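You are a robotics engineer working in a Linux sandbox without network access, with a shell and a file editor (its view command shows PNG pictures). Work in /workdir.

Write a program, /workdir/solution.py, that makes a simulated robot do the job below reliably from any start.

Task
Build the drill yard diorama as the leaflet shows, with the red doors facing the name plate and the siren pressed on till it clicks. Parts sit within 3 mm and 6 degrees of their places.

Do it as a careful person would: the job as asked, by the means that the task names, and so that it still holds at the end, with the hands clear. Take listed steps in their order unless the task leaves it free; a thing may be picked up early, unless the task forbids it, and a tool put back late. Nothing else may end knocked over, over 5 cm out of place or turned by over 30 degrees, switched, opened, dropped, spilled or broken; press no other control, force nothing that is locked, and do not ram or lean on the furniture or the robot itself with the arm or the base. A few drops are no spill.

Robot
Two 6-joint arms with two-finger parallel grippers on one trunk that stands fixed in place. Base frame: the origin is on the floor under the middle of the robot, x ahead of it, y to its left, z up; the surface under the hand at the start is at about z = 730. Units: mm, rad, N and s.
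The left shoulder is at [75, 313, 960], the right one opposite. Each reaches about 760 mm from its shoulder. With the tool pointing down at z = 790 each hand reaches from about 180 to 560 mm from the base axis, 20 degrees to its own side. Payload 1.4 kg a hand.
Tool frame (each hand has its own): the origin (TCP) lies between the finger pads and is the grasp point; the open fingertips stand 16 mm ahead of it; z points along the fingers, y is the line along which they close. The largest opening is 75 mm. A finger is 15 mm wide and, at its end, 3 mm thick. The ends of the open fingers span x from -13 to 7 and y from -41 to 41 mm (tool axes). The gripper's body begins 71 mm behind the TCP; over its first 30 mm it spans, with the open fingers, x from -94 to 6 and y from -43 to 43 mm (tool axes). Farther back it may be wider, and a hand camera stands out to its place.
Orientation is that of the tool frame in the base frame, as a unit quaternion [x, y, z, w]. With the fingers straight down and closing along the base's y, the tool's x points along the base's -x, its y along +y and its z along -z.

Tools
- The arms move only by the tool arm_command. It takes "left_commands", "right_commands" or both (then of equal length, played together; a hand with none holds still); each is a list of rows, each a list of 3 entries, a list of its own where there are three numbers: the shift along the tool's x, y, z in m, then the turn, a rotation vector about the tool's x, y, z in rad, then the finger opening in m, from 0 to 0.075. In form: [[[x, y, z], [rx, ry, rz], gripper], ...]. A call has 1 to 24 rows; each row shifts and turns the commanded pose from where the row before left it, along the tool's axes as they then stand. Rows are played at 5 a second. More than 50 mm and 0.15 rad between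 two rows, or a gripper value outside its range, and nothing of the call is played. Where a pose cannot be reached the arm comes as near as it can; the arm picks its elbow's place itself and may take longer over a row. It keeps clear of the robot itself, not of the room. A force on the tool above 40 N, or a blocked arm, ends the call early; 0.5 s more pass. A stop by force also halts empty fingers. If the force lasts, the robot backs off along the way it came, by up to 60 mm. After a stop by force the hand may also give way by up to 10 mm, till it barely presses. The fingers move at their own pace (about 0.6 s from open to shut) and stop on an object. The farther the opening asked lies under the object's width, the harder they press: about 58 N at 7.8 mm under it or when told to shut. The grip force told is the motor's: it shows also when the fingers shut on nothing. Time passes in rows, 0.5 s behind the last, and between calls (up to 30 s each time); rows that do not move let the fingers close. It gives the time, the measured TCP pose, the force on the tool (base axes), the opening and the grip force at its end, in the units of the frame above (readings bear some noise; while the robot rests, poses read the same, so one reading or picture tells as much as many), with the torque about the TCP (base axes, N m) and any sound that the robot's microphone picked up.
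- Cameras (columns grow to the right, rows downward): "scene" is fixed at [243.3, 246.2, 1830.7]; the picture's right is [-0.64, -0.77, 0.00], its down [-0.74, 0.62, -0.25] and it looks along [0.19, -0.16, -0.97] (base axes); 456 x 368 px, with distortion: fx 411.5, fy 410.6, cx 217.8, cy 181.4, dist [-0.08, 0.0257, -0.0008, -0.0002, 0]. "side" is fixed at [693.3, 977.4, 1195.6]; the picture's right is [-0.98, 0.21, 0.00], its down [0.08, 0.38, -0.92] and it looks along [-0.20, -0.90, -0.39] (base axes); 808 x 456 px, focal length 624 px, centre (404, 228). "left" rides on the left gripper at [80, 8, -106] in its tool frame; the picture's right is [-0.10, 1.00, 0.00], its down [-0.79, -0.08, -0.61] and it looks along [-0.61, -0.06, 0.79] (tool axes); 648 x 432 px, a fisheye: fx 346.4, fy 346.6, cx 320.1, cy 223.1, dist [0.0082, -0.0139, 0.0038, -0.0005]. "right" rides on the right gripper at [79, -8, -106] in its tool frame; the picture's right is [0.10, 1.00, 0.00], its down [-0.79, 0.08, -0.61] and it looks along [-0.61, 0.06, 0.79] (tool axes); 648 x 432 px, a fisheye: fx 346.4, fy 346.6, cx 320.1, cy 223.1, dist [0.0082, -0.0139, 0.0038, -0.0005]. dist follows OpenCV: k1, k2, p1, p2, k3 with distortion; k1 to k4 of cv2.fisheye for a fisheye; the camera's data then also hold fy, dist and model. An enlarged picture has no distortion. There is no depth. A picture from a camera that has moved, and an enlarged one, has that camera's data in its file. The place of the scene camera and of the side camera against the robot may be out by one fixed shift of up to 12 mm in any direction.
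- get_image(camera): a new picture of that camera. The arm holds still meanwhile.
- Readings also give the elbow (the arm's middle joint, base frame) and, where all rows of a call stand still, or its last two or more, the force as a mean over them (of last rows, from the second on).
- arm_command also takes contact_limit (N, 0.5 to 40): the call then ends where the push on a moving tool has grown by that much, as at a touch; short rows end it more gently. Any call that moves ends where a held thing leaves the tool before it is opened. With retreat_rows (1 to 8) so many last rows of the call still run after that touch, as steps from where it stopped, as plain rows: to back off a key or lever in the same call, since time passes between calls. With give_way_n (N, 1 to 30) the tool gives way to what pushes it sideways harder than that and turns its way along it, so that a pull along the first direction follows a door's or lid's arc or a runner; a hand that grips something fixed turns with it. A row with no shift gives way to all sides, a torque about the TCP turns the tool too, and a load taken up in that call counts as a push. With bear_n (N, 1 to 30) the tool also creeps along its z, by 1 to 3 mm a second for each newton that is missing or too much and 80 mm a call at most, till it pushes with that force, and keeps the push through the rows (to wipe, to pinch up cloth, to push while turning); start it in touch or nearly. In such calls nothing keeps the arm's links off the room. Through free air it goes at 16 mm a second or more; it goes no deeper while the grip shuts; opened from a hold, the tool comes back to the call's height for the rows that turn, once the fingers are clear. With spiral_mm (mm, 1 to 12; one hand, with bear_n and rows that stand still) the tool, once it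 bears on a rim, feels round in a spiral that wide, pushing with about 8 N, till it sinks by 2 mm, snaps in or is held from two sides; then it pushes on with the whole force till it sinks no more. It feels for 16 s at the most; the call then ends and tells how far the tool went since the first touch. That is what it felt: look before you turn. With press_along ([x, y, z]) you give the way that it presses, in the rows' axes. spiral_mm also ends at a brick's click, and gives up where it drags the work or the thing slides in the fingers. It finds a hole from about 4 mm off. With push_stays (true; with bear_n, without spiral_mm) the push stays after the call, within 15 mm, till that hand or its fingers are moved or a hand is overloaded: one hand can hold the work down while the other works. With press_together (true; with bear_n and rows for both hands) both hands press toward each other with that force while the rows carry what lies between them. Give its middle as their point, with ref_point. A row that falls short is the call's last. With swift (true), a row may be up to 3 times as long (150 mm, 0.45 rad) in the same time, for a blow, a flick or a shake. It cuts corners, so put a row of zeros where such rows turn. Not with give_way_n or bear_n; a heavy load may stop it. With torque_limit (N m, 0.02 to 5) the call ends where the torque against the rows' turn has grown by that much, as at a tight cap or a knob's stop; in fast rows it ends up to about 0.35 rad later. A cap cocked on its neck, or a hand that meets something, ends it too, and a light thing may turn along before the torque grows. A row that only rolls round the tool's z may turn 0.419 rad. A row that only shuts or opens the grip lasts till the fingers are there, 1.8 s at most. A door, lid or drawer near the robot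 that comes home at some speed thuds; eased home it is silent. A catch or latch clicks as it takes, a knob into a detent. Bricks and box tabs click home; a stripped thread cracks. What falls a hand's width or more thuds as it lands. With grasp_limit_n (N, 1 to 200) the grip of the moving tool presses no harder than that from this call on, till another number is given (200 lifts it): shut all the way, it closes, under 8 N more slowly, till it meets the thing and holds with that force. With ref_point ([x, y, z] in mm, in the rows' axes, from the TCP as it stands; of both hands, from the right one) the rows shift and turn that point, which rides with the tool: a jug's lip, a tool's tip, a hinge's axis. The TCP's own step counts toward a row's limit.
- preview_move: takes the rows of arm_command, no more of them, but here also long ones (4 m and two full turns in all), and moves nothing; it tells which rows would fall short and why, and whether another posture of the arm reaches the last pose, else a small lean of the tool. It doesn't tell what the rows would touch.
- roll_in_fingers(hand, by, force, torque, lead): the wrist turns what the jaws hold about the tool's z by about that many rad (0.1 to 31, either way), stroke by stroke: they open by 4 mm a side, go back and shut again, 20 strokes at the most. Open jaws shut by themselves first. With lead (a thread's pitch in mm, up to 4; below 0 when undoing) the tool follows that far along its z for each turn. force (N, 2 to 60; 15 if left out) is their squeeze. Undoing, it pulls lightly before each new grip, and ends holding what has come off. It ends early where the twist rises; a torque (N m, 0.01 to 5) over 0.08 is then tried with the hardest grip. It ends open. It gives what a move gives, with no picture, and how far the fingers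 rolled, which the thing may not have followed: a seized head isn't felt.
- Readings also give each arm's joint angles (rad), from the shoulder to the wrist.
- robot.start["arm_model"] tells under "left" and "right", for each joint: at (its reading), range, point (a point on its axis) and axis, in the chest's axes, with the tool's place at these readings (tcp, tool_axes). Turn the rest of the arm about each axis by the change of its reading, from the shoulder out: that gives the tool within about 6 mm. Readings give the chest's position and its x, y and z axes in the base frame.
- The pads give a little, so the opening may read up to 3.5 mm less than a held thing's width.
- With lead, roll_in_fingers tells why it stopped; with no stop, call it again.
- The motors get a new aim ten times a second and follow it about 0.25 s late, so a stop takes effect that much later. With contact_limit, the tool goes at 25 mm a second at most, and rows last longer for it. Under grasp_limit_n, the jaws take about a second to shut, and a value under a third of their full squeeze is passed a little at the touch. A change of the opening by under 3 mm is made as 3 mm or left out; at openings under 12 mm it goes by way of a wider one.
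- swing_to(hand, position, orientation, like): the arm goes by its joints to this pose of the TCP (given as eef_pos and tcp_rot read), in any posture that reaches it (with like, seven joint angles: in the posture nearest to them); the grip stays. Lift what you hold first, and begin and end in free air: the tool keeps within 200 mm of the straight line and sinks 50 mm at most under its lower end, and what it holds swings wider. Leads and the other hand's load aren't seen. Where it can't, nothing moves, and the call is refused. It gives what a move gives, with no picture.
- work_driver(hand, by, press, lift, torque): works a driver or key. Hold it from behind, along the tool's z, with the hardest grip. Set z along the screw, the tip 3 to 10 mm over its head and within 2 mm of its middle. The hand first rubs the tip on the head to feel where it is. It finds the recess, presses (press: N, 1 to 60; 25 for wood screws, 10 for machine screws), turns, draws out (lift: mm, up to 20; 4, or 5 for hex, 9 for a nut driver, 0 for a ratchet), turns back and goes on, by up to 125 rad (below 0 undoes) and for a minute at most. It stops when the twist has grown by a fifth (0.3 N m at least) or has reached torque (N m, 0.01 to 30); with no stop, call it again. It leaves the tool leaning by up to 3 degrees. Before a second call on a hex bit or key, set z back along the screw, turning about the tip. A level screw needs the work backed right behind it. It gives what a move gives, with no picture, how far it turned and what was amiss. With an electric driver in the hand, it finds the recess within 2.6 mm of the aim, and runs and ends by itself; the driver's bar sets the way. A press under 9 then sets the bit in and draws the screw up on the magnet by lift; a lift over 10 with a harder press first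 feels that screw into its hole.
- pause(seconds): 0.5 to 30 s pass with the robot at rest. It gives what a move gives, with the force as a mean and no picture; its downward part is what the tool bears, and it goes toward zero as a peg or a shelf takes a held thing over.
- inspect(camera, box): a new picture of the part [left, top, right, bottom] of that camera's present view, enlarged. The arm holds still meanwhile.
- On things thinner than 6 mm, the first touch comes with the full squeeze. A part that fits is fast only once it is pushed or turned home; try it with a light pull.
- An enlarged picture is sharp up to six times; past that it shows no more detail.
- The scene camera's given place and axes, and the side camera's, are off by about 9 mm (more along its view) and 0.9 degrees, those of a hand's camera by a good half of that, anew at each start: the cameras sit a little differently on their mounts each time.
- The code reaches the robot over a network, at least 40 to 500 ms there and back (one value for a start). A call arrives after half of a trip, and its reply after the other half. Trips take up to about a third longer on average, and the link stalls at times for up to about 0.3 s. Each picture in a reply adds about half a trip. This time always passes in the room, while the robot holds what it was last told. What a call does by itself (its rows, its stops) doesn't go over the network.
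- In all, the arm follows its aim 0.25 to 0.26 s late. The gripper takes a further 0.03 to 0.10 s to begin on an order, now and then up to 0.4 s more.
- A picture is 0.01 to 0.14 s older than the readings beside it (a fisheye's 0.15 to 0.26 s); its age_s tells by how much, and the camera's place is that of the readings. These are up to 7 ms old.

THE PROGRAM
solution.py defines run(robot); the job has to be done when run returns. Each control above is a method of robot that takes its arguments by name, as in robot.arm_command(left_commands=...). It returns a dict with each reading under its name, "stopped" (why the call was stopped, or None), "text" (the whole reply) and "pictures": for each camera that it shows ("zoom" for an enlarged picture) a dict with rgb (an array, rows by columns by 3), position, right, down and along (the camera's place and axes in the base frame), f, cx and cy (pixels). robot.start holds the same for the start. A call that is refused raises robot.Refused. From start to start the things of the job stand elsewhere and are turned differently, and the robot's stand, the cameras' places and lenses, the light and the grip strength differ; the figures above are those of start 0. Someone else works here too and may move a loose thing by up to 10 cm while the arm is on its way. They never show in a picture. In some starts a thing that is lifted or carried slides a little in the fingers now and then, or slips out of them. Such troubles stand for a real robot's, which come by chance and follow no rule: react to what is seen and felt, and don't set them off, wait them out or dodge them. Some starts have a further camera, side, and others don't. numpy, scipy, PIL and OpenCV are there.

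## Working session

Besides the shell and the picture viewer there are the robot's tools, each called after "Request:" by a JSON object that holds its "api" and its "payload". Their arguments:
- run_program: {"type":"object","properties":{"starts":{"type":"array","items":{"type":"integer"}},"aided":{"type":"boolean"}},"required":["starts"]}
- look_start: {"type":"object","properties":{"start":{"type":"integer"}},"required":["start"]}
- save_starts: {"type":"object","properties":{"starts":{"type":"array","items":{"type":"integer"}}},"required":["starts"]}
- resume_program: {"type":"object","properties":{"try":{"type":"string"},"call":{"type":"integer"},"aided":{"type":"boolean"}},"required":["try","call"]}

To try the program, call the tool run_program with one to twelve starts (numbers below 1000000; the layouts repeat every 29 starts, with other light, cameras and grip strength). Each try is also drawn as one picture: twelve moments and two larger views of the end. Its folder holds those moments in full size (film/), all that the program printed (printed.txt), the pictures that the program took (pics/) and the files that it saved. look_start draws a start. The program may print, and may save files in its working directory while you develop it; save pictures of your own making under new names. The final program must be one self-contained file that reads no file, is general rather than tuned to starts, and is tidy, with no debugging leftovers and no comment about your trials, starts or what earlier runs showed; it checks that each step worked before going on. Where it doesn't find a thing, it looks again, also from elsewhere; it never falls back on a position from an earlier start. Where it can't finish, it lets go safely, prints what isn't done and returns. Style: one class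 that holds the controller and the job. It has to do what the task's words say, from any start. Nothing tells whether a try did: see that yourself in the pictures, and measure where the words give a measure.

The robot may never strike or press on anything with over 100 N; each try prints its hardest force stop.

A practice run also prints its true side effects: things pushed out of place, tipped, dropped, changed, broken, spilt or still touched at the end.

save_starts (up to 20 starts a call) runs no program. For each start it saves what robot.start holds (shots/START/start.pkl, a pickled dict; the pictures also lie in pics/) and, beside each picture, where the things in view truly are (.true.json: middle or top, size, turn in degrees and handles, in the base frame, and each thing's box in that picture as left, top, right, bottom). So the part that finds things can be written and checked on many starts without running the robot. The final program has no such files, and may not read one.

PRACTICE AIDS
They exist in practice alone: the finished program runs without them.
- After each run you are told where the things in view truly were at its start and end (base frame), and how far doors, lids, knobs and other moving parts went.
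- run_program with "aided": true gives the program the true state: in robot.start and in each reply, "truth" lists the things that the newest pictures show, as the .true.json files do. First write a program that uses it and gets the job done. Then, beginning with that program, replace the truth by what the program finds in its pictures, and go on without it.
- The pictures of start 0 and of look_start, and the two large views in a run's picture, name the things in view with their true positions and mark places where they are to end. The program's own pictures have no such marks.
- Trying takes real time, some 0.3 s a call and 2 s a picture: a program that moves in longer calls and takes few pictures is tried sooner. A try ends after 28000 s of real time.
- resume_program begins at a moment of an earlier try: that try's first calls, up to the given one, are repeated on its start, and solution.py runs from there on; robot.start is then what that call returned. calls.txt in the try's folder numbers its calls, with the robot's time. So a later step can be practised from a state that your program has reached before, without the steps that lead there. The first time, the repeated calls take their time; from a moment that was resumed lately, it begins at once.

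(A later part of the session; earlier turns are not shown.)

```bash
cd /workdir; cat src/f_motion.py src/h_plan.py
```

```text
    # ------------------------------------------------------------ moving

    def read(self, arm, reply):
        raw, side = reply[f"{arm.name}_joint angles"], arm.side
        joints = np.array([-side * raw[0], raw[1], raw[3], raw[4], side * (raw[5] - np.pi / 2), side * raw[6]])
        tip = tool_at(side, joints)[:3, 3]
        arm.joints = joints + np.linalg.pinv(jacobian(side, joints, tip)[:3], 0.02) @ (reply[f"{arm.name}_eef_pos"] - tip)
        arm.width, arm.force = reply[f"{arm.name}_grip_width"], np.array(reply[f"{arm.name}_wrist_force"])

    def send(self, arm, commands, **options):
        """Play commanded postures, in as many rows and calls as they need."""
        postures = [arm.command]
        for goal in commands:
            step = twist_between(*tool_at(arm.side, np.array([postures[-1], goal])))
            postures += list(np.linspace(postures[-1], goal, int(max(norm(step[:3]) / 46, norm(step[3:]) / 0.14)) + 2)[1:])
        poses = tool_at(arm.side, np.array(postures))
        rows = [[(T[:3, 3] / 1000).tolist(), turn_of(T).tolist(), arm.opening / 1000] for T in inv(poses[:-1]) @ poses[1:]]
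        for first in range(0, len(rows), 24):
            before = arm.joints
            reply = self.robot.arm_command(**{f"{arm.name}_commands": rows[first:first + 24]}, **options)
            self.read(arm, reply)
            self.shake(arm, np.abs(arm.joints - before))
            arm.command = arm.joints if reply["stopped"] else postures[min(first + 24, len(rows))]
            if arm.load and any(sound in reply["text"] for sound in CLICKS):
                arm.load.clicked = True
            short = norm(tool_at(arm.side, arm.command)[:3, 3] - reply[f"{arm.name}_eef_pos"])
            if "out of reach" in reply["text"] and short > 30:
                arm.command = arm.joints + arm.sag
                raise RuntimeError(f"the {arm.name} arm does not reach that far")
            if reply["stopped"]:
                if arm.load and "left the tool" in reply["stopped"]:
                    self.lose(arm.load)
                raise RuntimeError(f"the {arm.name} arm was stopped: {reply['stopped']}")

    def shake(self, arm, travel):
        """The farther a joint has moved, the less of what was known about its play still holds."""
        keep = np.exp(-travel / (travel + 0.01) * 0.5 - travel / 0.3)
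        play = np.arange(arm.slot.start + 6, arm.slot.stop)
        arm.errors[6:] *= keep
        self.doubt[play] *= keep[:, None]
        self.doubt[:, play] *= keep
        self.doubt[play, play] += (1 - keep**2) * JOINT_PLAY**2

    def follow(self, arm, path, pace=36, free=True):
        """Go along true postures, at so many mm a row, each joint led by as much as its friction holds it back."""
        path = np.vstack([self.posture(arm), path])
        poses = tool_at(arm.side, path)
        steps = np.array([twist_between(A, B) for A, B in zip(poses, poses[1:])])
        way = np.r_[0, np.cumsum(np.maximum(norm(steps[:, :3]), 280 * norm(steps[:, 3:])) + 1e-6)]
        count = int(way[-1] / pace + 2.2)
        marks = np.cumsum(np.minimum(np.minimum(np.arange(count) + 1.0, count - np.arange(count) - 0.3), 2.2))
        goals = np.array([np.interp(marks / marks[-1] * way[-1], way, angles) for angles in path.T]).T
        goals += arm.joints - path[0]
        senses = np.sign(np.diff(goals, axis=0, prepend=[arm.joints]).round(5))
        commands = goals + arm.sag + senses * arm.drag * friction(arm.side, goals)
        self.send(arm, [*commands, commands[-1]])
        if free:
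            if np.abs(goals[-1] - arm.joints).max() > 0.1:
                self.ease(arm)
                raise RuntimeError(f"the {arm.name} arm is held back")
            missed = np.clip(goals[-1] - arm.joints, -0.02, 0.02)
            arm.sag = np.clip(arm.sag + 0.45 * missed * abs(senses[-1]), -0.04, 0.04)
            arm.drag = np.clip(arm.drag + 0.12 * missed * senses[-1] / FRICTION, 0.5, 1.7)

    def line(self, arm, *goals, pace=14):
        """Take the tool straight to a pose, or from pose to pose."""
        poses = [self.where(arm)]
        for T in goals:
            count = int(norm(T[:3, 3] - poses[-1][:3, 3]) / 8) + 2
            poses += [blend(poses[-1], T, share) for share in np.linspace(0, 1, count)[1:]]
        path = joints_for(arm.side, np.array(poses[1:]))
        if np.isnan(path).any():
            raise RuntimeError(f"the {arm.name} arm does not reach that far")
        self.follow(arm, np.clip(path - self.offsets(arm), LOW, HIGH) + self.offsets(arm), pace)

    def rise(self, arm, mm):
        self.follow(arm, self.raised(arm, self.posture(arm), self.where(arm)[2, 3] + mm), 14)

    def offsets(self, arm):
        return self.posture(arm) - arm.joints

    def sinking(self, arm, point):
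        """How the lifting joint turns, and how a point then moves, for each mm that it lowers the point."""
        way = jacobian(arm.side, self.posture(arm), point)[:3] @ LIFT
        return LIFT / -way[2], way / -way[2]

    def nudge(self, arm, now, goal, slack, way=-Z):
        """The joint steps that best bring a pose that rides with the tool to its goal, and the present miss.

        A joint that starts to move stops inexactly, so those that are not needed stay stuck.
        slack is the miss that does not matter, in mm and degrees: across the way, along it, in tilt and about z.
        """
        shear = np.eye(6)
        shear[:2, 2] = way[:2]
        weights = shear / np.array([slack[0], slack[0], slack[1], slack[2] * DEG, slack[2] * DEG, slack[3] * DEG])[:, None]
        miss, slopes = weights @ twist_between(now, goal), weights @ jacobian(arm.side, self.posture(arm), now[:3, 3])
        options = []
        for used in itertools.product((0, 1), repeat=6):
            columns = slopes * used
            step = np.linalg.solve(columns.T @ columns + 30 * np.eye(6), columns.T @ miss)
            step = np.clip(arm.joints + step, np.minimum(LOW, arm.joints), np.maximum(HIGH, arm.joints)) - arm.joints
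            options.append((((miss - slopes @ step) ** 2).sum() + 0.6 * ((columns * JERK) ** 2).sum(), step))
        return min(options, key=lambda option: option[0])[1], norm(miss)

    def grip(self, arm, opening, **options):
        arm.opening = opening
        self.send(arm, [arm.command] * 2, **options)

    def ease(self, arm):
        """Stop pushing on whatever the tool touches."""
        self.send(arm, [arm.joints + arm.sag] * 2)

    def gaps(self, arm, postures, hand, obstacles):
        """For each posture, the gap between the arm and the obstacles, the trunk or the parked other arm."""
        other = next(other for other in self.arms if other is not arm)
        robot = [(GUARD, np.eye(4)), (PARKED_HAND, tool_at(other.side, np.array(PARKED[other.name])))]
        return np.concatenate([np.minimum(gap_to(obstacles, *arm_balls(arm.side, batch, hand)),
                                          gap_to(robot, *arm_balls(arm.side, batch - self.offsets(arm), hand)))
                               for batch in np.array_split(postures, len(postures) // 1000 + 1)])

    def raised(self, arm, joints, z):
        """A posture like the given one with the tool at least so high, drawn in or leant as far as that takes."""
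        T = tool_at(arm.side, joints)
        if z <= T[2, 3]:
            return joints
        out, across = spin(Z, joints[0])[:3, :2].T
        changes = list(itertools.product((0, 20, 45, 80, 130, -40), (0, 12, 25, 40)))
        poses = np.array([about(T[:3, 3], np.r_[Z * (z - T[2, 3]) - out * back, -across * lean * DEG]) @ T
                          for back, lean in changes])
        postures = joints_for(arm.side, poses)
        costs = 0.2 * strain(postures - self.offsets(arm)) + np.abs(changes) @ (1 / 50, 1 / 15)
        return postures[costs.argmin()] if np.isfinite(costs.min()) else joints

    def ways(self, arm, start, goal):
        """Ways between two postures, the lowest first, but none down among the parts while one of them is lost."""
        A, B = tool_at(arm.side, np.array([start, goal]))
        low, high = sorted((A[2, 3], B[2, 3]))
        floor = TABLE_Z + (0 if all(part.known for part in self.parts) else 120)
        for rise, back in itertools.product((0, 25, 55), (75, 115)):  # a load stays low till it is beside a high goal
            z, top = max(A[2, 3] + rise, floor), shift(back * unit((A - B)[:3, 3] * (1, 1, 0))) @ B
            stops = joints_for(arm.side, np.array([shift(0, 0, z - B[2, 3]) @ top, top]))
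            if arm.load and B[2, 3] > z + 50 and np.isfinite(strain(stops - self.offsets(arm))).all():
                yield [start, self.raised(arm, start, z), *stops, goal]
        if low > floor:
            yield [start, goal]
        for rise in (0, 25, 50, 85, 130, 190):
            z = max(min(high + rise, low + 260), floor)
            yield [start, self.raised(arm, start, z), self.raised(arm, goal, z), goal]

    def detours(self, arm, start, goal):
        """Ways through postures picked at random."""
        heights = tool_at(arm.side, np.array([start, goal]))[:, 2, 3]
        for _ in range(50):
            first, last = (self.raised(arm, end, np.random.uniform(z + 15, heights.max() + 120))
                           for end, z in zip((start, goal), heights))
            between = np.random.normal((first + last) / 2 - 0.15 * LIFT, 0.25)
            yield [start, first, np.clip(between, LOW + 0.1, HIGH - 0.1), last, goal]

    def travel(self, arm, goal, opening=None, parking=False):
        """Go to a posture by the lowest way that keeps the arm and its load clear of everything."""
        if np.isnan(goal).any():
            raise RuntimeError(f"the {arm.name} arm does not reach that far")
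        for other in self.arms:
            if other is not arm and not parking:
                self.park(other)
        opening = arm.opening if opening is None or arm.load else opening
        hand = hand_balls(*((arm.width,) * 2 if arm.load else sorted((arm.width, opening))))
        if arm.load:
            hand = np.r_[hand, np.pad(at(arm.load.T, arm.load.sort.skin), ((0, 0), (0, 1)))]
        start, obstacles = self.posture(arm), self.obstacles(arm.load)
        ends = tool_at(arm.side, np.array([start, goal]))[:, :2, 3]
        for plans in (self.ways, self.detours):
            ways = []
            for stops in plans(arm, start, goal):
                path = np.vstack([np.linspace(a, b, int(np.abs(b - a).max() / 0.025) + 2) for a, b in zip(stops, stops[1:])])
                gaps = self.gaps(arm, path, hand, obstacles)
                away = norm(tool_at(arm.side, path)[:, None, :2, 3] - ends)
                wanted = np.minimum((gaps[[0, -1]] - 2 + 0.2 * away).min(1), 18)
                ways.append(((gaps - wanted).min(), (gaps - np.minimum(wanted, 5)).min(), path))
                if ways[-1][0] >= 0:
                    break
            _, spare, path = max(ways, key=lambda way: min(way[0], 0) + 3 * min(way[1], 0))
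            if spare > -2:
                arm.opening = opening
                return self.follow(arm, path)
        raise RuntimeError(f"the {arm.name} arm has no free way")

    def park(self, arm):
        goal = np.array(PARKED[arm.name])
        if np.abs(arm.joints - goal).max() > 0.1:
            self.travel(arm, goal + self.offsets(arm), parking=True)

    # ------------------------------------------------------------ planning

    def costs_at(self, arm, part, places, grasps, least=1.2):
        """What each grasp costs at each place, in each of the part's like turns; infinite where it cannot be made."""
        tools = places[:, None, None] @ part.sort.turns[:, None] @ grasps
        size, tools = tools.shape[:3], tools.reshape(-1, 4, 4)
        costs = np.where(tools[:, 2, 2] < 0.1, 1.5 * (1 + tools[:, 2, 2]), np.inf)
        gaze = tools[:, 2, :3] @ GAZE  # a level view tells little of where a small part is
        costs += part.sort.round * 5 * np.maximum(0.55 + gaze * abs(gaze), 0) + 10 * np.maximum(gaze, 0)
        still = np.eye(4)
        stages = ((still, still), (still, shift(0, 0, -45)), (shift(0, 0, 24), still))
        for lift, back in stages:
            left = np.isfinite(costs)
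            costs[left] += 0.4 * strain(joints_for(arm.side, lift @ tools[left] @ back) - self.offsets(arm))
        hand, obstacles = hand_balls(part.sort.width, opening_for(part.sort)), self.obstacles(part)
        for lift, back in stages:
            left = np.isfinite(costs)
            gaps = self.gaps(arm, joints_for(arm.side, lift @ tools[left] @ back), hand, obstacles)
            costs[left] += np.where(gaps > least, 2.5 * np.maximum(1 - gaps / 10, 0) ** 2, np.inf)
        return costs.reshape(size)

    def put_costs(self, arm, part, places, holds, least=1.2):
        """The same for places of which the first is the seat.

        A nearly straight arm cannot be steered finely enough for that, and pressing the siren on needs a stiff one.
        """
        costs = self.costs_at(arm, part, places, holds, least)
        tools = places[0] @ part.sort.turns[:, None] @ holds
        postures = joints_for(arm.side, tools)
        costs[0] += 25 * np.fmax(0.95 - postures[..., 2], 0) ** 2
        if part.sort is SIREN:
            slopes = jacobian(arm.side, postures, tools[..., :3, 3])[..., :3, :]
            softness = norm((slopes * slopes[..., 2:, :] / STIFFNESS).sum(-1))
            costs[0] += 3 * np.fmax(softness - 3, 0) ** 2
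        return costs

    def free_spots(self, part):
        """Points on the board, well apart, with room for a part."""
        sort, board = part.sort, self.where(self.board)
        spots = at(board, [(x, y, BOARD_HEIGHT) for x in range(-330, 331, 15) for y in range(-120, 121, 15)])
        room = gap_to(self.obstacles(part, self.board, self.table), spots[:, None] + Z * 15, most=200)
        edge = (BOARD.form.high[:2] - abs(at(inv(board), spots)[:, :2])).min(1)
        holder = norm(spots[:, :2] - at(board, (*np.mean(HOLDER_SITES, 0), 0))[:2]) - 50
        reach = norm(sort.form.high[:2])
        merit = np.minimum(np.minimum(room, holder) - reach, 45) - 0.03 * norm(spots[:, :2] - (330, 0))
        merit[(np.minimum(room, holder) < reach + 8) | (edge < 0.7 * reach + 4)] = -np.inf
        chosen = []
        while len(chosen) < 10 and np.isfinite(merit.max()):
            chosen.append(spots[merit.argmax()])
            merit[norm(spots - chosen[-1]) < 65] = -np.inf
        return chosen

    def stations(self, part):
        """Poses in which a part can be set down to be taken anew; a post stands safely only in a socket."""
        sort = part.sort
        if sort is POST:
            return [self.seat(step) for step in self.steps if step.sort is POST and not step.part]
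        upright = self.where(part)[2, 2] > 0.9 and not part.parent.side
        rests = sort.rests[:1] if upright else [T for T in sort.rests if abs(T[2, 2]) < 0.1 or T[2, 2] > 0.9]
        return [shift(spot) @ spin(Z, yaw * DEG) @ shift(-at(rest, sort.middle) * (1, 1, 0)) @ rest
                for spot in self.free_spots(part) for rest in rests
                for yaw in range(0, 360 // len(sort.turns) if rest[2, 2] > 0.9 else 360, 60 if sort.round else 30)]

    def route(self, part, step, staged):
        """The places for a part, its seat first, and what remains to be paid from each place and from each hold."""
        places = np.array([self.seat(step)] + (self.stations(part) if staged else []))
        grasps = grasps_of(part.sort)
        costs = np.array([self.put_costs(arm, part, places, grasps.holds).min(1) for arm in self.arms])
        remaining = np.r_[0, np.full(len(places) - 1, np.inf)]
        for _ in range(4):
            onward = (costs + remaining[:, None]).min(1) + grasps.costs
            remaining[1:] = (costs + onward[:, None]).min((0, 2))[1:] + REGRASP
        return Bag(places=places, remaining=remaining, onward=onward)

    def plan_pick(self, part, step, shunned):
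        """The arm, the tool's pose in the part's frame for taking it, and the hold that this gives, if there are any.

        Ways of taking it that are like the shunned ones, which have been tried, come last.
        """
        grasps = grasps_of(part.sort)
        here = np.array([self.costs_at(arm, part, self.where(part)[None], grasps.takes)[0] for arm in self.arms])
        tools = self.where(part) @ part.sort.turns[:, None] @ grasps.takes
        for tool in shunned:
            here += 1.5 * np.exp(4 * ((tools * tool)[..., :3, :3].sum((-1, -2)) - 3))
        for staged in (False, True):
            costs = here + grasps.extra + self.route(part, step, staged).onward[:, None, grasps.settled]
            if costs.min() < REGRASP + 2 or not np.isfinite(here.min()):
                break
        if not np.isfinite(costs.min()):
            return None
        side, way, grasp = np.unravel_index(costs.argmin(), costs.shape)
        way = part.sort.turns[way]
        return self.arms[side], way @ grasps.takes[grasp], way @ grasps.holds[grasps.settled[grasp]]

    def plan_shove(self, part, step):
        """The arm, the tool's poses and the push that bring a part to where a hand can take it."""
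        sort, T, others = part.sort, self.where(part), self.obstacles(part)
        pushes = pushes_of(sort, T)
        room = gap_to(others, at(np.array([T] + [push.place for push in pushes]), sort.skin) + 3 * Z)
        pushes = [push for push, gap in zip(pushes, room[1:]) if gap > min(room[0], 1) - 1]
        places, grasps = np.array([push.place for push in pushes]), grasps_of(sort)
        some = np.random.permutation(len(grasps.takes))[:1500 // len(sort.turns)]
        choice = sum(np.exp(-self.costs_at(arm, part, places, grasps.takes[some]) - onward[some]).sum((1, 2))
                     for arm, onward in zip(self.arms, grasps.extra + self.route(part, step, True).onward[:, grasps.settled]))
        costs = norm(places[:, :2, 3] - (330, 0)) / 40 - np.log(choice + 1e-12)
        hand, plans = hand_balls(0, 0), []
        for push, cost in sorted(zip(pushes, costs), key=lambda pair: pair[1]):
            if plans and cost > min(plan[0] for plan in plans):
                break
            for arm, rise in itertools.product(self.arms, (0, 0.6 * (at(T, sort.corners)[:, 2].max() - push.contact[2]))):
                start = shift(push.contact + Z * rise - 11 * push.way) @ POINTERS
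                tools = np.array([shift(0, 0, 45) @ start, start, shift((11 + push.length) * push.way) @ start])
                postures = joints_for(arm.side, tools)
                efforts = 0.4 * strain(postures - self.offsets(arm)).sum(0) + 3 * (1 + start[:, 2, 2])
                for stage, place in zip(postures, (T, T, shift(15 * push.way) @ push.place)):
                    left = np.isfinite(efforts)
                    gaps = self.gaps(arm, stage[left], hand, others + [(sort, place)])
                    efforts[left] += np.where(gaps > 2, 2.5 * np.maximum(1 - gaps / 8, 0) ** 2, np.inf)
                if np.isfinite(efforts.min()):
                    plans.append((cost + efforts.min() + rise / 20, arm, tools[:, efforts.argmin()], push))
        if not plans:
            raise RuntimeError(f"no hand gets at the {sort.name}")
        return min(plans, key=lambda plan: plan[0])[1:]

    def plan_put(self, arm, step):
        """Where the load goes, held as it is: the node that bears it, the pose in that node's frame and the fit."""
        part = arm.load
        for staged in (False, True):
            route = self.route(part, step, True) if staged else Bag(places=self.seat(step)[None], remaining=np.zeros(1))
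            costs = self.put_costs(arm, part, route.places, inv(part.T)[None], 0)[..., 0] + route.remaining[:, None]
            if costs.min() < REGRASP + 2:
                break
        if not np.isfinite(costs.min()):
            raise RuntimeError(f"there is no place for the {part.sort.name}")
        place, way = np.unravel_index(costs.argmin(), costs.shape)
        flat = place and part.sort is not POST
        bearer, depth, play = (self.board, 0, 6) if flat else (self.bearer(step), step.depth, step.play)
        return Bag(bearer=bearer, site=inv(self.where(bearer)) @ route.places[place] @ part.sort.turns[way],
                   depth=depth, play=play)

    def bearer(self, step):
        return step.below.part if step.below else self.base

    def seat(self, step):
        return self.where(self.bearer(step)) @ step.site
```

```bash
cd /workdir; cat src/g_look.py
```

```text
    # ------------------------------------------------------------ looking

    def picture(self, camera, points=None):
        """A new picture, enlarged on the points if there are any."""
        if points is None:
            picture = self.robot.get_image(camera=camera.name)["pictures"][camera.name]
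        else:
            camera.lens.T = self.where(camera)
            pixels, size = project(camera.lens, points), np.array(camera.lens.rgb.shape[1::-1])
            half = np.minimum(max(np.ptp(pixels, axis=0).max() / 2, size[0] / 12), size / 2)
            middle = np.clip((pixels.min(0) + pixels.max(0)) / 2, half, size - half)
            picture = self.enlarged(camera, middle, half)
        view = view_of(picture)
        view.T, view.cast = self.where(camera), camera.lens.cast
        return view

    def enlarged(self, camera, middle, half):
        frame = [int(round(edge)) for edge in (*(middle - half), *(middle + half))]
        return self.robot.inspect(camera=camera.name, box=frame)["pictures"]["zoom"]

    def around(self, thing, margin):
        low, high = thing.sort.form.low - margin, thing.sort.form.high + margin
        return at(self.where(thing), list(itertools.product(*zip(low, high))))

    def take_in(self, view, camera, node, form, others, least):
        """Fit a node's form in a picture and, if at least so much of it matches, believe the fit."""
        view.T, T = self.where(camera), self.where(node)
        pivot = T[:3, 3]
        slopes = self.slopes(node, pivot) - self.slopes(camera, pivot)
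        result = fit(view, [(form, T)], others, pivot, slopes @ self.doubt @ slopes.T + spread(0.02, 0.005))
        good, node.absent = result.match >= least and result.edges >= 12, result.match < 0.13 and result.edges > 40
        if good and node.sort and node.sort.width:
            shown, colours = agreement(view, node.sort, result.motion @ T, others)
            good = shown > 0.08 and colours > 0.4
        if good:
            self.correct(slopes, result.twist, result.information)
            view.T = self.where(camera)
        return good

    def observe(self, view, camera, thing):
        others = self.scenery(camera, thing)
        good = self.take_in(view, camera, thing, thing.sort.form, others, 0.25 if thing.sort.width else 0.2)
        if good and thing.sort.width and thing.parent is self.board:
            self.stand(thing)
        if good and thing.sort.key == BRICK:
            self.read_faces(view, thing, others)
        return good

    def look(self, camera, *subjects, points=None):
        """Take a picture and fit what it shows. Returns the picture and, for each subject, whether it is there."""
        view = self.picture(camera, points)
        return view, self.study(view, camera, *subjects)

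    def study(self, view, camera, *subjects):
        forms = self.scenery(camera)
        balance(view, forms, next(k for k, (form, _) in enumerate(forms) if form is BOARD.form))
        camera.lens.cast = view.cast
        seen = {}
        resting = [part for part in self.parts if part.known and not part.parent.side]
        for thing in (self.base, self.board, *subjects, *resting):
            if thing.known and id(thing) not in seen and self.in_view(view, thing):
                seen[id(thing)] = bool(self.observe(view, camera, thing))
        for part in resting[::-1]:
            if camera.parent and seen.get(id(part)) is False and self.gone(view, camera, part):
                self.lose(part)
                self.search(view, camera, part.T[:3, 3], 140)
        return [seen.get(id(subject), False) for subject in subjects]

    def gone(self, view, camera, part):
        """Whether a part's place is in plain view and shows something else."""
        T = self.where(part)
        if any(other.parent is part for other in self.parts) or norm(T[:3, 3] - view.T[:3, 3]) > 10 * part.sort.width + 100:
            return False
        shown, colours = agreement(view, part.sort, T, self.scenery(camera, part))
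        return shown > 0.7 and (part.absent or colours < 0.25)

    def in_view(self, view, thing):
        return inside(view, project(view, self.around(thing, 0))).any() or not thing.sort.width

    def read_faces(self, view, part, others):
        """Weigh each wall in view as bare, with a window or with doors, by how red it is."""
        T, eye = self.where(part), view.T[:3, 3]
        half = part.sort.form.high[:2].round()
        across = (-5.5, 5.5) if part.plain is STOREY else (-28, -14, 14, 28)
        for face in (0, 1, 2, 3) if part.plain is STOREY else (0, 2):
            wall = T @ spin(Z, face * np.pi / 2) @ shift(0, -half[1 - face % 2], 0)
            spots = at(wall, [(x + dx, -0.2, z) for x in across for dx in (-2, 0, 2) for z in range(19, 34, 2)])
            rays, distance = unit(spots - eye), norm(spots - eye)
            facing = (rays @ wall[:3, 1]).mean()
            shown = (cast(others, eye, rays)[0] > distance) & inside(view, project(view, spots), 2)
            if facing > 0.17 and shown.mean() > 0.45:
                red = np.median(seen_tints(view, spots[None, shown], 0.5)[0, :, 1])
                weight = min(1, facing * 25 * view.f[0] / distance.mean() / 14) ** 2
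                part.faces[face] += weight * ((np.clip(red, 0.1, 0.9) - np.array([0.51, 0.1, 0.9])) / 0.13).clip(-3, 3) ** 2
        self.identify(part)

    def identify(self, part):
        """Tell a storey's sort, or the side of the doors, if the walls seen so far leave no doubt."""
        bare, window, door = part.faces.T
        if part.plain is SHELL:
            options = [(door[k] + bare[2 - k], HOUSE, k) for k in (0, 2)]
        elif part.plain is STOREY:
            options = [(bare.sum() - bare[k] + door[k], GROUND, k) for k in range(4)] + [(window.sum(), WINDOW, 0)]
        else:
            return
        (least, sort, face), second = sorted(options, key=lambda option: option[0])[:2]
        if second[0] - least > 6:
            part.sort, part.T = sort, part.T @ spin(Z, face * np.pi / 2)
            part.faces = np.roll(part.faces, -face, 0)

    def vantages(self, arm, target, distances):
        """Free postures that have a point in the hand camera's view, and what each costs."""
        poses = [shift(target) @ spin(Z, yaw * DEG) @ spin(Y, -lean * DEG) @ DOWN @ shift(aside, 0, -distance)
                 for yaw in range(-165, 180, 15) for lean in (-15, 0, 15, 30) for aside in (0, 70) for distance in distances]
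        postures = joints_for(arm.side, np.array(poses))
        costs = strain(postures - self.offsets(arm))
        postures, costs = postures[costs < 1], costs[costs < 1]
        free = self.gaps(arm, postures, hand_balls(75, 75), self.obstacles()) > 38
        return postures[free], costs[free] + 0.1 * np.abs(postures[free] - self.posture(arm)).max(1)

    def walk_round(self, part):
        """Look at the walls of a part that have not been seen yet."""
        T = self.where(part)
        middle, options = at(T, part.sort.middle), []
        normals = np.array([(T @ spin(Z, face * np.pi / 2))[:3, 1] for face in range(4)])
        unseen = np.exp(-np.ptp(part.faces, axis=1) / 4) * ((1, 1, 1, 1) if part.sort is STOREY else (1, 0, 1, 0))
        for arm in self.arms:
            postures, costs = self.vantages(arm, middle, (110, 170))
            eyes = at(tool_at(arm.side, postures), arm.camera.T[:3, 3])
            facing = unit(middle - 28 * normals - eyes[:, None])[..., None, :] @ normals[..., None]
            clear = np.array([cast(self.scenery(self.scene, part), middle, unit(eye - middle)[None])[2][0] < 0 for eye in eyes])
            gains = np.clip((facing[..., 0, 0] - 0.17) / 0.25, 0, 1) @ unseen * clear
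            options += [(gain - 0.3 * cost + 0.05 * np.random.random(), arm, posture)
                        for gain, cost, posture in zip(gains, costs, postures)]
        if not options:
            raise RuntimeError(f"no hand gets near the {part.sort.name}")
        _, arm, posture = max(options, key=lambda option: option[0])
        self.travel(arm, posture, 75)
        self.check(arm, part)

    def check(self, arm, part):
        """Look closely at a loose part, and write it off if it is not there."""
        self.loosen(part, 3, 4)
        believed = self.where(part)
        there = self.look(arm.camera, part)[1][0]
        if part.known and (part.sort is BUTT or part.sort is SIREN):
            there |= self.reconsider(arm.camera, part)
        if not there:
            if close(believed, self.where(part), 8, 8):
                self.lose(part)
            raise RuntimeError(f"the {part.sort.name} is not where it was")

    def reconsider(self, camera, part):
        """A small round part looks much the same however it lies, so try all its ways in an enlarged picture."""
        view, sort, T = self.picture(camera, self.around(part, 18)), part.sort, self.where(part)
        ways = [way for rest in sort.rests
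                for _, way in guesses(view, sort, rest, self.level_at(at(T, sort.middle)), 8, self.ground())]
        ways += [way @ about(sort.middle, np.r_[0, 0, 0, np.pi * X]) for way in (T, *ways) if abs(way[2, 2]) < 0.5]
        others = self.scenery(camera, part)
        best = max((self.rate(view, sort, way, others) for way in ways), key=lambda guess: guess.merit)
        if best.merit > 1.05 * self.rate(view, sort, T, others).merit and best.T[:3, 2] @ T[:3, 2] < 0.9:
            self.move_node(part, best.T, spread(2, 3), self.board)
        return self.observe(view, camera, part)

    def stand(self, part):
        """Take in that a loose part which is about in one of its rests, and all over one level, lies flat on it."""
        T, sort = self.where(part), part.sort
        middle, levels = at(T, sort.middle), [self.level_at(corner)[2] for corner in self.around(part, 3)]
        ups = np.array([rest @ sort.turns for rest in sort.rests])[..., 2, :3].reshape(-1, 3) @ T[:3, :3].T
        miss = np.r_[0, 0, 0, np.cross(ups[ups[:, 2].argmax()], self.where(self.board)[:3, 2])]
        miss[2] = np.mean(levels) - at(about(middle, miss) @ T, sort.corners)[:, 2].min()
        socketed = sort is POST and T[2, 2] > 0.9
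        if np.ptp(levels) < 1.5 and abs(miss[2]) < 12 and ups[:, 2].max() > 0.98 and not socketed:
            slopes = self.slopes(part, middle) - self.slopes(self.board, middle)
            information = np.linalg.inv(spread((100, 100, 0.6), (1, 1, 100)))
            pull = np.linalg.inv(slopes @ self.doubt @ slopes.T)
            self.correct(slopes, np.linalg.solve(information + pull, information @ miss), information)

    def lose(self, part):
        falls = np.array([shift(0, 0, -drop) for drop in range(0, 400, 2)]) @ self.where(part)
        part.T = falls[(gap_to(self.obstacles(part), at(falls, part.sort.skin)) > 0).argmin()]
        part.known, part.parent, part.hints, part.sought = False, None, [part.T], 0
        part.sort, part.faces = part.plain, np.zeros((4, 3))
        for arm in self.arms:
            if arm.load is part:
                arm.load = None
        for step in self.steps:
            if step.part is part or step.below and not step.below.part:
                step.part = None

    def ground(self):
        return [(thing.sort.form, self.where(thing)) for thing in (self.table, self.board, self.base)]

    def level_at(self, point):
        """The point on the table, the board or the base that lies over or under a point."""
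        top = np.r_[point[:2], TABLE_Z + 100]
        return top - Z * min(cast(self.ground(), top, -Z[None])[0][0], 100)

    def rate(self, view, sort, T, others, pivot=None, prior=spread((3, 3, 4), (6, 6, 7)), shade=0.25):
        """Fit a guess. Returns the pose, how well it explains the picture, and its merit against rival guesses."""
        form, starts, pivot = sort.form, [T], T[:3, 3] if pivot is None else pivot
        if sort is SIREN and view.f[0] > 4 * norm(pivot - view.T[:3, 3]):
            form, starts = SLOTTED_SIREN, T @ spin(Z, np.array([-10, 0, 10]) * DEG)
            prior = prior + spread(0, (0, 0, 5), T[:3, :3])
        result, T = max(((fit(view, [(form, T)], others, pivot, prior, 200), T) for T in starts),
                        key=lambda pair: pair[0].support)
        shown, colours = agreement(view, sort, result.motion @ T, others, shade)
        score = result.match * colours**2 * min(1, shown / 0.6)
        return Bag(sort=sort, T=result.motion @ T, score=score, merit=np.sqrt(score * result.support) * colours)

    def search(self, view, camera, centre, half):
        """Find missing parts in a picture, within so far of a centre."""
        ground = self.ground()
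        for ways, least in ((slice(0, 1), 0.33), (slice(None), 0.24)):
            missing, others = [part for part in self.parts if not part.known], self.scenery(camera)
            known = [(form, T) for form, T in others if not any(form is flat for flat, _ in ground)]
            found = []
            for sort in {id(part.sort): part.sort for part in missing}.values():
                poses = [T for part in missing if part.sort is sort for T in part.hints]
                level = np.r_[centre[:2], TABLE_Z + BOARD_HEIGHT + sort.middle[2]]
                for spot in patches(view, sort, level, half, known, 4 + 4 * (sort.key in (BRICK, STONE))):
                    for rest in sort.rests if sort.round else sort.rests[ways]:
                        drawn = guesses(view, sort, rest, self.level_at(spot), max(0.7 * sort.radius, 12), ground)
                        poses += [T for score, T in drawn if score > 0.3]
                found += [self.rate(view, sort, T, others) for T in poses]
            for guess in sorted(found, key=lambda guess: -guess.score):
                part = next((part for part in missing if part.sort is guess.sort and not part.known), None)
                core = at(guess.T, guess.sort.skin * 0.7 + guess.sort.middle * 0.3)[None]
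                if part and guess.score > least and gap_to(self.obstacles(self.board, self.table, self.base), core)[0] > 0:
                    self.move_node(part, guess.T, spread(3, 4), self.board)
                    self.observe(view, camera, part)

    def find_base(self, camera):
        """Find the base; the board under it lies where the base stood at first."""
        view, first = self.picture(camera), not self.board.known
        board = shift(460, 0, TABLE_Z) @ spin(Z, -np.pi / 2) if first else self.where(self.board)
        prior = spread(10, (3, 3, 6)) if camera.parent else spread((8, 8, 3), (0.5, 0.5, 6))
        fits = [(fit(view, [(BASE.form, T)], self.scenery(camera), T[:3, 3], prior), T) for _, T in
                guesses(view, BASE, BASE.rests[0], at(board, Z * BOARD_HEIGHT), (200, 300), [(BOARD.form, board)], 5)]
        result, T = max(fits, key=lambda pair: pair[0].match)
        T = result.motion @ T
        T = shift(*T[:2, 3], board[2, 3]) @ spin(Z, np.arctan2(T[1, 0], T[0, 0]))
        if first:
            self.move_node(self.board, T, spread((25, 25, 5), (0.1, 0.1, 2)))
        mm, degrees = (1.5, 0.4) if first else (8, 2)
        self.move_node(self.base, T @ shift(0, 0, BOARD_HEIGHT), spread((mm, mm, 0.1), (0.03, 0.03, degrees)), self.board)
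        self.table.known = True
        self.base.known = self.look(camera, self.base, points=None if camera.parent else self.around(self.base, 70))[1][0]
        self.board.known = self.table.known = self.base.known or not first

    def find_leaflet(self, view, camera):
        """The leaflet is in the arms' way, and its pictures must not be taken for parts."""
        starts = [self.where(self.board) @ shift(x, 0, 0) @ LEAFLET_SITE for x in range(-120, 121, 60)]
        others, prior = self.scenery(camera, self.leaflet), spread((12, 35, 2), (0.1, 1, 6))
        result, T = max(((fit(view, [(LEAFLET.form, T)], others, T[:3, 3], prior), T) for T in starts),
                        key=lambda pair: pair[0].match * min(pair[0].edges, 100))
        if result.match > 0.35:
            self.move_node(self.leaflet, result.motion @ T, spread(5, 1), self.board)

    def overview(self):
        """Search the whole workplace as the scene camera sees it, joined from enlarged pictures."""
        for arm in self.arms:
            self.park(arm)
        whole = self.picture(self.scene)
        size = np.array(whole.rgb.shape[1::-1])
        area = at(self.where(self.board), level_grid(Z * 30, WORKPLACE, 30).reshape(-1, 3))
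        pixels = project(whole, area)
        pixels = pixels[inside(whole, pixels)]
        half = size / 2 / np.clip(0.9 * norm(area - whole.T[:3, 3]).mean() / whole.f[0], 1, 6)
        counts = np.ceil(np.ptp(pixels, axis=0) / (1.9 * half)).astype(int)
        middles = [(pixels.min(0) + pixels.max(0)) / 2 + (np.array(index) - (counts - 1) / 2) * 1.9 * half
                   for index in np.ndindex(*counts)]
        view = mosaic(whole, [view_of(self.enlarged(self.scene, np.clip(middle, half, size - half), half))
                              for middle in middles if (abs(pixels - middle) < half * 0.85).all(1).any()])
        self.study(view, self.scene)
        if not self.leaflet.known:
            self.find_leaflet(view, self.scene)
        self.search(view, self.scene, self.where(self.board)[:3, 3], abs(self.where(self.board)[:2, :2]) @ WORKPLACE)

    def calibrate(self, arm):
        """Find the hand's camera by the fingers, and the joints' offsets by the base from three sides."""
        target, taken = at(self.where(self.base), (-70 * arm.side, 0, BASE_HEIGHT)), []
        for _ in range(3):
            postures, costs = self.vantages(arm, target, (130, 190))
            if not len(postures):
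                return
            spans = [norm((postures - other) * (3, 2, 2, 2, 2, 1)) for other in taken]
            taken.append(postures[((np.min(spans, 0) if taken else abs(postures[:, 5])) - 2 * costs).argmax()])
            self.travel(arm, taken[-1], 75)
            view = self.picture(arm.camera)
            self.take_in(view, arm.camera, arm, fingers(round(arm.width)), self.scenery(self.scene), 0.25)
            self.study(view, arm.camera)
            self.search(view, arm.camera, target, 260)

    def seek_base(self):
        """Look for the base from above and, if the arms hide it there, with their own cameras."""
        for arm in self.arms:
            self.park(arm)
        self.find_base(self.scene)
        for arm in self.arms:
            if not self.base.known:
                self.travel(arm, joints_for(arm.side, shift(320, 50 + 90 * arm.side, 1000) @ DOWN))
                self.find_base(arm.camera)
                self.park(arm)
        if not self.base.known:
            raise RuntimeError("the base is not to be seen")

    def survey(self):
        for post, site in zip(self.parts[-2:], HOLDER_SITES):
            post.hints = [self.where(self.board) @ shift(*site, BOARD_HEIGHT)]
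        self.overview()
        for arm in self.arms:
            self.calibrate(arm)
        self.surveyed = True

    def seek(self, part):
        """Look for a missing part where it was last, then from above, then all over the workplace."""
        part.sought += 1
        spots = [T[:3, 3] for T in part.hints] + [None]
        spots += list(at(self.where(self.board), [(x, y, 20) for x in (330, -330, 120, -120) for y in (-110, 110)]))
        for spot in spots:
            if part.known:
                return
            if spot is None:
                self.overview()
                continue
            options = []
            for arm in self.arms:
                postures, costs = self.vantages(arm, spot, (170, 230))
                steep = (tool_at(arm.side, postures) @ arm.camera.T)[:, 2, 2]
                options += [(cost, arm, posture) for cost, posture in zip(costs + 2 * steep, postures)]
            if options:
                _, arm, posture = min(options, key=lambda option: option[0])
                self.travel(arm, posture, 75)
                self.search(self.look(arm.camera)[0], arm.camera, spot, 220)
```

```bash
cd /workdir; cat src/i_hands.py src/j_job.py src/z_run.py dev/tail_dev.py
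```

```text
    # ------------------------------------------------------------ handling

    def backed(self, part, tool):
        """The tool's pose, in a part's frame, drawn back till the fingertips are clear of the part."""
        return tool @ shift(0, 0, -min(34 - at(inv(tool), part.sort.corners)[:, 2].min(), 65))

    def pick(self, part, step):
        sort = part.sort
        shunned = list(self.tried)
        for _ in range(3):
            plan, planned = self.plan_pick(part, step, shunned), self.where(part)
            if not plan:
                return self.shove(part, step)
            arm, take, hold = plan
            self.tried = shunned + [planned @ take]
            self.travel(arm, joints_for(arm.side, planned @ self.backed(part, take)), opening_for(sort))
            self.check(arm, part)
            if part.sort is not sort:
                raise RuntimeError(f"that is no {sort.name}")
            if close(planned, self.where(part), 8, 8) and np.isfinite(
                    self.costs_at(arm, part, self.where(part)[None], take[None], 0.5)[0, 0, 0]):
                break
        else:
            raise RuntimeError(f"the {sort.name} is hard to get at")
        self.line(arm, self.where(part) @ self.backed(part, take), shift(0, 0, 1) @ self.where(part) @ take)
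        self.loosen(part, 1, 1.5)
        if not self.look(arm.camera, part)[1][0]:
            raise RuntimeError(f"the {sort.name} is not between the fingers")
        for left in (3, 2, 1, 0):
            turns, miss = self.nudge(arm, self.where(arm) @ shift(PINCH), self.where(part) @ take @ shift(PINCH),
                                     (1.2, 1 + take[2, 3] / 30, 2, 2))
            if miss > 12 or miss > 5 and not left:
                raise RuntimeError(f"the fingers do not get round the {sort.name}")
            if miss < 1.6 or not (left and turns.any()):
                break
            self.follow(arm, self.posture(arm) + turns, pace=8)
        self.grip(arm, 0, grasp_limit_n=CARRYING_GRIP)
        if not -4.5 < arm.width - sort.width < 7:
            raise RuntimeError(f"the fingers have not met the {sort.name}")
        pinned = sort is SIREN and sits(sort, self.where(part), self.seat(step))
        arm.load, arm.hold = part, pinched(inv(self.where(arm)) @ self.where(part) @ take) @ inv(hold)
        self.move_node(part, self.where(arm) @ arm.hold, spread(0.01, 0.001), arm)
        if pinned:  # lifting it could take the deck along
            self.press(arm)
            return self.release(arm, self.bearer(step))
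        part.clicked, part.presses, arm.attempts = False, 0, 0
        self.line(arm, shift(0, 0, 24) @ self.where(arm))
        self.see_load(arm, None, spread(1, 2) if np.allclose(take, hold) else spread(5, 7))
        arm.hold = part.T

    def shove(self, part, step):
        """Push a part that no hand can take, with the tip of the shut fingers."""
        part.shoved += 1
        if part.shoved > 5:
            raise RuntimeError(f"no hand can take the {part.sort.name} to its place")
        arm, tools, push = self.plan_shove(part, step)
        planned = self.where(part)
        self.travel(arm, joints_for(arm.side, tools[0]), 0)
        self.check(arm, part)
        if close(planned, self.where(part), 8, 8):
            moved = shift((self.where(part) - planned)[:3, 3])
            above, start, end = moved @ tools
            self.line(arm, above, start)
            self.line(arm, end, pace=6)
            self.move_node(part, moved @ push.place, spread((6, 6, 2), (3, 3, 9)), self.board)
            back = shift(-10 * push.way) @ end
            self.line(arm, back, shift(0, 0, 30) @ back)
            self.grip(arm, 75 * (self.gaps(arm, self.posture(arm)[None], hand_balls(0, 75), self.obstacles())[0] > 8))
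            self.check(arm, part)

    def fit_load(self, view, arm, hold, doubt):
        """Fit the load from one way of lying in the fingers, out of which it may have slid down or swung."""
        sort, tool = arm.load.sort, self.where(arm)
        T, pivot, aside = tool @ hold, at(tool, PINCH), unit(np.cross(tool[:3, 1], Z))
        axes = np.c_[aside, tool[:3, 1], np.cross(aside, tool[:3, 1])]
        prior = doubt + spread((0.6, 0.35, 3), (1, 2 if sort.round else 5, 1), axes)
        found = self.rate(view, sort, T, self.scenery(arm.camera, arm.load), pivot, prior, shade=1.1)
        if sort.round:  # its size in the picture does not tell its distance well enough
            ray, pull = unit(at(found.T, sort.middle) - view.T[:3, 3]), np.linalg.inv(prior[:3, :3])
            found.T = shift(-ray * (ray @ pull @ (at(found.T @ inv(T), pivot) - pivot)) / (ray @ pull @ ray)) @ found.T
        found.T = inv(tool) @ alike(sort, found.T, T)
        return found

    def see_load(self, arm, bearer=None, doubt=0):
        """Find how the load lies in the fingers now, and where its bearer is."""
        part, beside = arm.load, [self.base, bearer or self.base]
        view, there = self.look(arm.camera, *beside)
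        if part.sort.round:
            view = self.look(arm.camera, *beside, points=self.around(part, 16))[0]
        found = self.fit_load(view, arm, arm.hold, doubt)
        if found.score < 0.7 * part.score or not close(found.T, arm.hold, 3, 8):
            down = -Z @ self.where(arm)[:3, :3] * (1, 0, 1)
            slips = [shift(down * drop) @ about(PINCH, np.r_[0, 0, 0, Y * swing * DEG]) @ arm.hold for drop, swing in SLIPS]
            best = max((self.fit_load(view, arm, way, 0) for way in (found.T, *slips)), key=lambda guess: guess.merit)
            found = best if best.merit > 1.4 * found.merit else found
            if found.score < 0.04:
                raise RuntimeError(f"the {part.sort.name} is not to be seen in the fingers")
            arm.hold = pinched(found.T @ inv(arm.hold)) @ arm.hold
        part.T, part.score = found.T, found.score
        if bearer and bearer is not self.board and not (bearer.known and any(there)):
            self.base.known = there[0]
            raise RuntimeError(f"the place for the {part.sort.name} is not to be seen")

    def put(self, arm, step):
        """Set the load into its seat or, if it is not held rightly for that, down on the board."""
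        part = arm.load
        for _ in range(3):
            target, planned = self.plan_put(arm, step), part.T
            self.travel(arm, joints_for(arm.side, self.over(target, target.depth + 16) @ inv(part.T)))
            self.see_load(arm, target.bearer)
            if close(planned, part.T, 4, 6):
                break
        farther = itertools.cycle((0, 2, -4, 6, -8, 4))  # the load's distance from the camera is least certain, so vary that
        for _ in range(7):
            self.aim(arm, target)
            home, met = self.lower(arm, target)
            if home:
                return self.release(arm, target.bearer)
            if met:
                arm.hold = shift(next(farther) * GAZE) @ arm.hold
        raise RuntimeError(f"the {part.sort.name} does not go into its place")

    def over(self, target, height):
        return shift(0, 0, height) @ self.where(target.bearer) @ target.site

    def aim(self, arm, target):
        """Bring the load to hover where the lifting joint alone will lower it into the mouth of its seat."""
        part = arm.load

        def hover():
            mouth = self.over(target, target.depth)
            way = self.sinking(arm, mouth[:3, 3])[1]
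            return shift(-HOVER * way) @ alike(part.sort, mouth, self.where(part)), way

        self.line(arm, hover()[0] @ inv(part.T))
        for left in range(6, -1, -1):
            self.see_load(arm, target.bearer)
            goal, way = hover()
            turns, miss = self.nudge(arm, self.where(part), goal, (target.play / 3, 2, 1.4, 1.1), way)
            if miss < 2.2 - 0.08 * left or not (left and turns.any()):
                return
            self.follow(arm, self.posture(arm) + turns, pace=8)

    def lower(self, arm, target):
        """Let the load down and push it home. Returns whether it is home, and whether it seemed to meet the mouth."""
        part = arm.load
        drop = self.where(part)[2, 3] - self.over(target, target.depth)[2, 3] + 4
        self.follow(arm, self.posture(arm) + drop * self.sinking(arm, self.where(part)[:3, 3])[0], pace=4, free=False)
        for left, most in ((2, 2), (1, 3.2), (0, 2 + target.depth / 3)):
            self.see_load(arm, target.bearer)
            T, seat = self.where(part), self.over(target, 0)
            ray = unit(T[:3, 3] - self.where(arm.camera)[:3, 3])  # a round part's distance is not known exactly
            level = ray[:2] @ ray[:2] + 1e-6
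            T = shift(ray * np.clip(ray[:2] @ (seat - T)[:2, 3] / level, -4 * level, 4 * level) * part.sort.round) @ T
            aside, above, askew = misfit(part.sort, T, seat)
            if part.sort is SIREN and target.depth:
                if aside < target.play + 0.8 and -2 < above < target.depth - 2.8:
                    return self.press(arm), True
            elif aside < target.play + 0.6 and above < most and askew < 5:
                part.T = inv(self.where(arm)) @ T
                return True, True
            if aside > target.play + 0.3 or not left:
                return False, left < 2
            goal = alike(part.sort, self.over(target, -2.5), self.where(part))
            turns, _ = self.nudge(arm, self.where(part), goal, (0.8, 0.8, 1.2, 1.5))
            self.follow(arm, self.posture(arm) + turns, pace=4, free=False)

    def press(self, arm):
        """Push the load straight down, harder and harder, till it clicks. Returns whether it has stayed on its pin."""
        part = arm.load
        part.presses += 1
        self.grip(arm, 0, grasp_limit_n=PRESSING_GRIP)
        rest, start = arm.joints + arm.sag, self.where(part)[:3, 3]
        yielding = -jacobian(arm.side, self.posture(arm), start)[2] / STIFFNESS
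        for force in range(5, 48, 3):
            if not self.attempt(self.send, arm, [rest + force * yielding] * 2) or part.clicked or arm.force[2] > 36:
                break
            moved = self.where(part)[:3, 3] - start
            if norm(moved[:2]) > 3 + force / 8 or moved[2] < -6 - force / 6:
                self.send(arm, [rest] * 2)
                return False
        return True

    def release(self, arm, bearer):
        part = arm.load
        self.ease(arm)
        T, tool = self.where(part), inv(part.T)
        self.grip(arm, opening_for(part.sort))
        self.move_node(part, T, spread(1.5, 2), bearer)
        arm.load, self.tried = None, []
        self.line(arm, self.where(part) @ self.backed(part, tool))
        self.check(arm, part)

    def withdraw(self, arm):
        """After a setback: write off a load that has gone, and get the hand into free air."""
        if arm.load and arm.width < 3:
            self.lose(arm.load)
        if not arm.load and arm.opening < 30:
            self.grip(arm, min(75, max(arm.width + 20, 35)))
        if np.abs(arm.joints - PARKED[arm.name]).max() > 0.1 and self.where(arm)[2, 3] < TABLE_Z + 280:
            back = joints_for(arm.side, shift(0, 0, 4) @ self.where(arm) @ shift(0, 0, -40))
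            if not arm.load and np.isfinite(strain(back - self.offsets(arm))):
                self.follow(arm, back, 14)
            else:
                self.rise(arm, 25)

    def set_down(self, arm):
        """Give a load up: lay it on a free spot of the board, turned as it is held."""
        part, R = arm.load, pose(self.where(arm.load)[:3, :3])
        places = np.array([shift(spot - Z * at(R, part.sort.corners)[:, 2].min()) @ R for spot in self.free_spots(part)])
        tool = places[self.costs_at(arm, part, places, inv(part.T)[None], 0)[:, 0, 0].argmin()] @ inv(part.T)
        self.travel(arm, joints_for(arm.side, shift(0, 0, 24) @ tool))
        self.line(arm, tool)
        self.release(arm, self.board)

    # ------------------------------------------------------------ the steps

    def candidates(self, step):
        """The parts not yet built in that may be the one for a step, likeliest first."""
        plain = {id(HOUSE): SHELL, id(GROUND): STOREY, id(WINDOW): STOREY}.get(id(step.sort), step.sort)
        parts = [part for part in self.parts
                 if (part.sort is step.sort or part.sort is plain) and not any(part is s.part for s in self.steps)]
        seat = self.seat(step)[:3, 3]
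        return sorted(parts, key=lambda part: (
            not part.known, part.sort is not step.sort,
            -part.faces[:, 1].sum() * (step.sort is GROUND), norm(self.where(part)[:3, 3] - seat)))

    def seated(self, part, step):
        """Tick a step off if the part sits in its place."""
        if sits(part.sort, self.where(part), self.seat(step)) and (part.sort is not SIREN or part.clicked or part.presses > 2):
            self.move_node(part, alike(part.sort, self.seat(step), self.where(part)),
                           spread((0.4, 0.4, 0.2), (0.2, 0.2, 0.8)), self.bearer(step))
            step.part = part
        return step.part is part

    def advance(self, step):
        """Do the next thing that a step needs."""
        arm = next((arm for arm in self.arms if arm.load), None)
        if arm:
            arm.attempts += 1
            return self.put(arm, step) if arm.load.sort is step.sort and arm.attempts < 4 else self.set_down(arm)
        parts = self.candidates(step)
        if not parts:
            for part in self.parts:
                if part.plain is STOREY and not any(part is s.part for s in self.steps):
                    part.sort, part.faces = STOREY, np.zeros((4, 3))
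            raise RuntimeError(f"none of the storeys looks like a {step.sort.name}")
        part = parts[0]
        lost = next((other for other in self.parts if not other.known and not other.sought), None)
        if part.known and part.sort is step.sort and self.seated(part, step):
            return
        if lost or not part.known:
            if not lost and part.sought > 1:
                raise RuntimeError(f"the {part.sort.name} is nowhere to be seen")
            self.seek(lost or part)
        elif part.sort is not step.sort:
            self.walk_round(part)
        else:
            self.pick(part, step)

    def review(self):
        """Look the whole diorama over from the front, and strike out any step whose part has left its seat."""
        arm, bearers = self.arms[0], [step.below for step in self.steps]
        tops = [step for step in self.steps if not any(step is below for below in bearers)]
        postures, costs = self.vantages(arm, at(self.where(self.base), (0, -40, 70)), (170, 230))
        facing = (tool_at(arm.side, postures) @ arm.camera.T)[:, :3, 2] @ self.where(self.base)[:3, 1]
        self.travel(arm, postures[(costs - 2 * facing).argmin()])
        self.look(arm.camera)
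        for step in tops:
            if step.part:
                self.loosen(step.part, 2, 3)
                self.look(arm.camera, step.part, points=self.around(step.part, 25))
            if step.part:
                part, step.part = step.part, None
                self.seated(part, step)
        self.reviewed = all(step.part for step in self.steps)

    def proceed(self):
        step = next((step for step in self.steps if not step.part), None)
        if not self.base.known:
            self.seek_base()
        elif not self.surveyed:
            self.survey()
        elif step:
            self.advance(step)
        else:
            self.review()

    def attempt(self, action, *arguments):
        """Do something; if it goes wrong, say so and return False."""
        try:
            action(*arguments)
        except Exception as trouble:
            print(f"Setback: {trouble}")
            return False
        return True

    def build(self):
        setbacks = []
        for _ in range(120):
            done = sum(bool(step.part) for step in self.steps)
            if self.reviewed or len(setbacks) > 24 or setbacks.count(done) > 9:
                break
            if not self.attempt(self.proceed):
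                setbacks.append(done)
                for arm in self.arms:
                    self.attempt(self.withdraw, arm)
        for arm in self.arms:
            if arm.load:
                self.attempt(self.set_down, arm)
            self.attempt(self.park, arm)
        undone = [step.sort.name for step in self.steps if not step.part]
        print(f"Not in place: {', '.join(undone)}." if undone else "The diorama is built.")


def run(robot):
    Builder(robot).build()


def run(robot):
    import sys, time, traceback; sys.path.insert(0,'/workdir/dev')
    import rec
    exec(open('/workdir/dev/trace.py').read(),globals())
    import os; opt={'start':int(os.getcwd().split('start')[-1])}; exec(open('/workdir/dev/opt.py').read(),globals(),opt)
    t0=time.time(); c0=time.process_time(); r=rec.Rec(robot,opt.get('sim',1200),opt.get('real',4000)); B,say=traced(r); b=B(r); b._most=opt.get('most',99); b._upto=opt.get('upto',99)
    try:
        if 'setup' in opt: opt['setup'](b)
        b.build()
    except BaseException: say(traceback.format_exc()); print(traceback.format_exc().strip().split('\n')[-1])
    print('done',sum(bool(s.part) for s in b.steps),'real %d cpu %d sim %d'%(time.time()-t0,time.process_time()-c0,r.time))
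```

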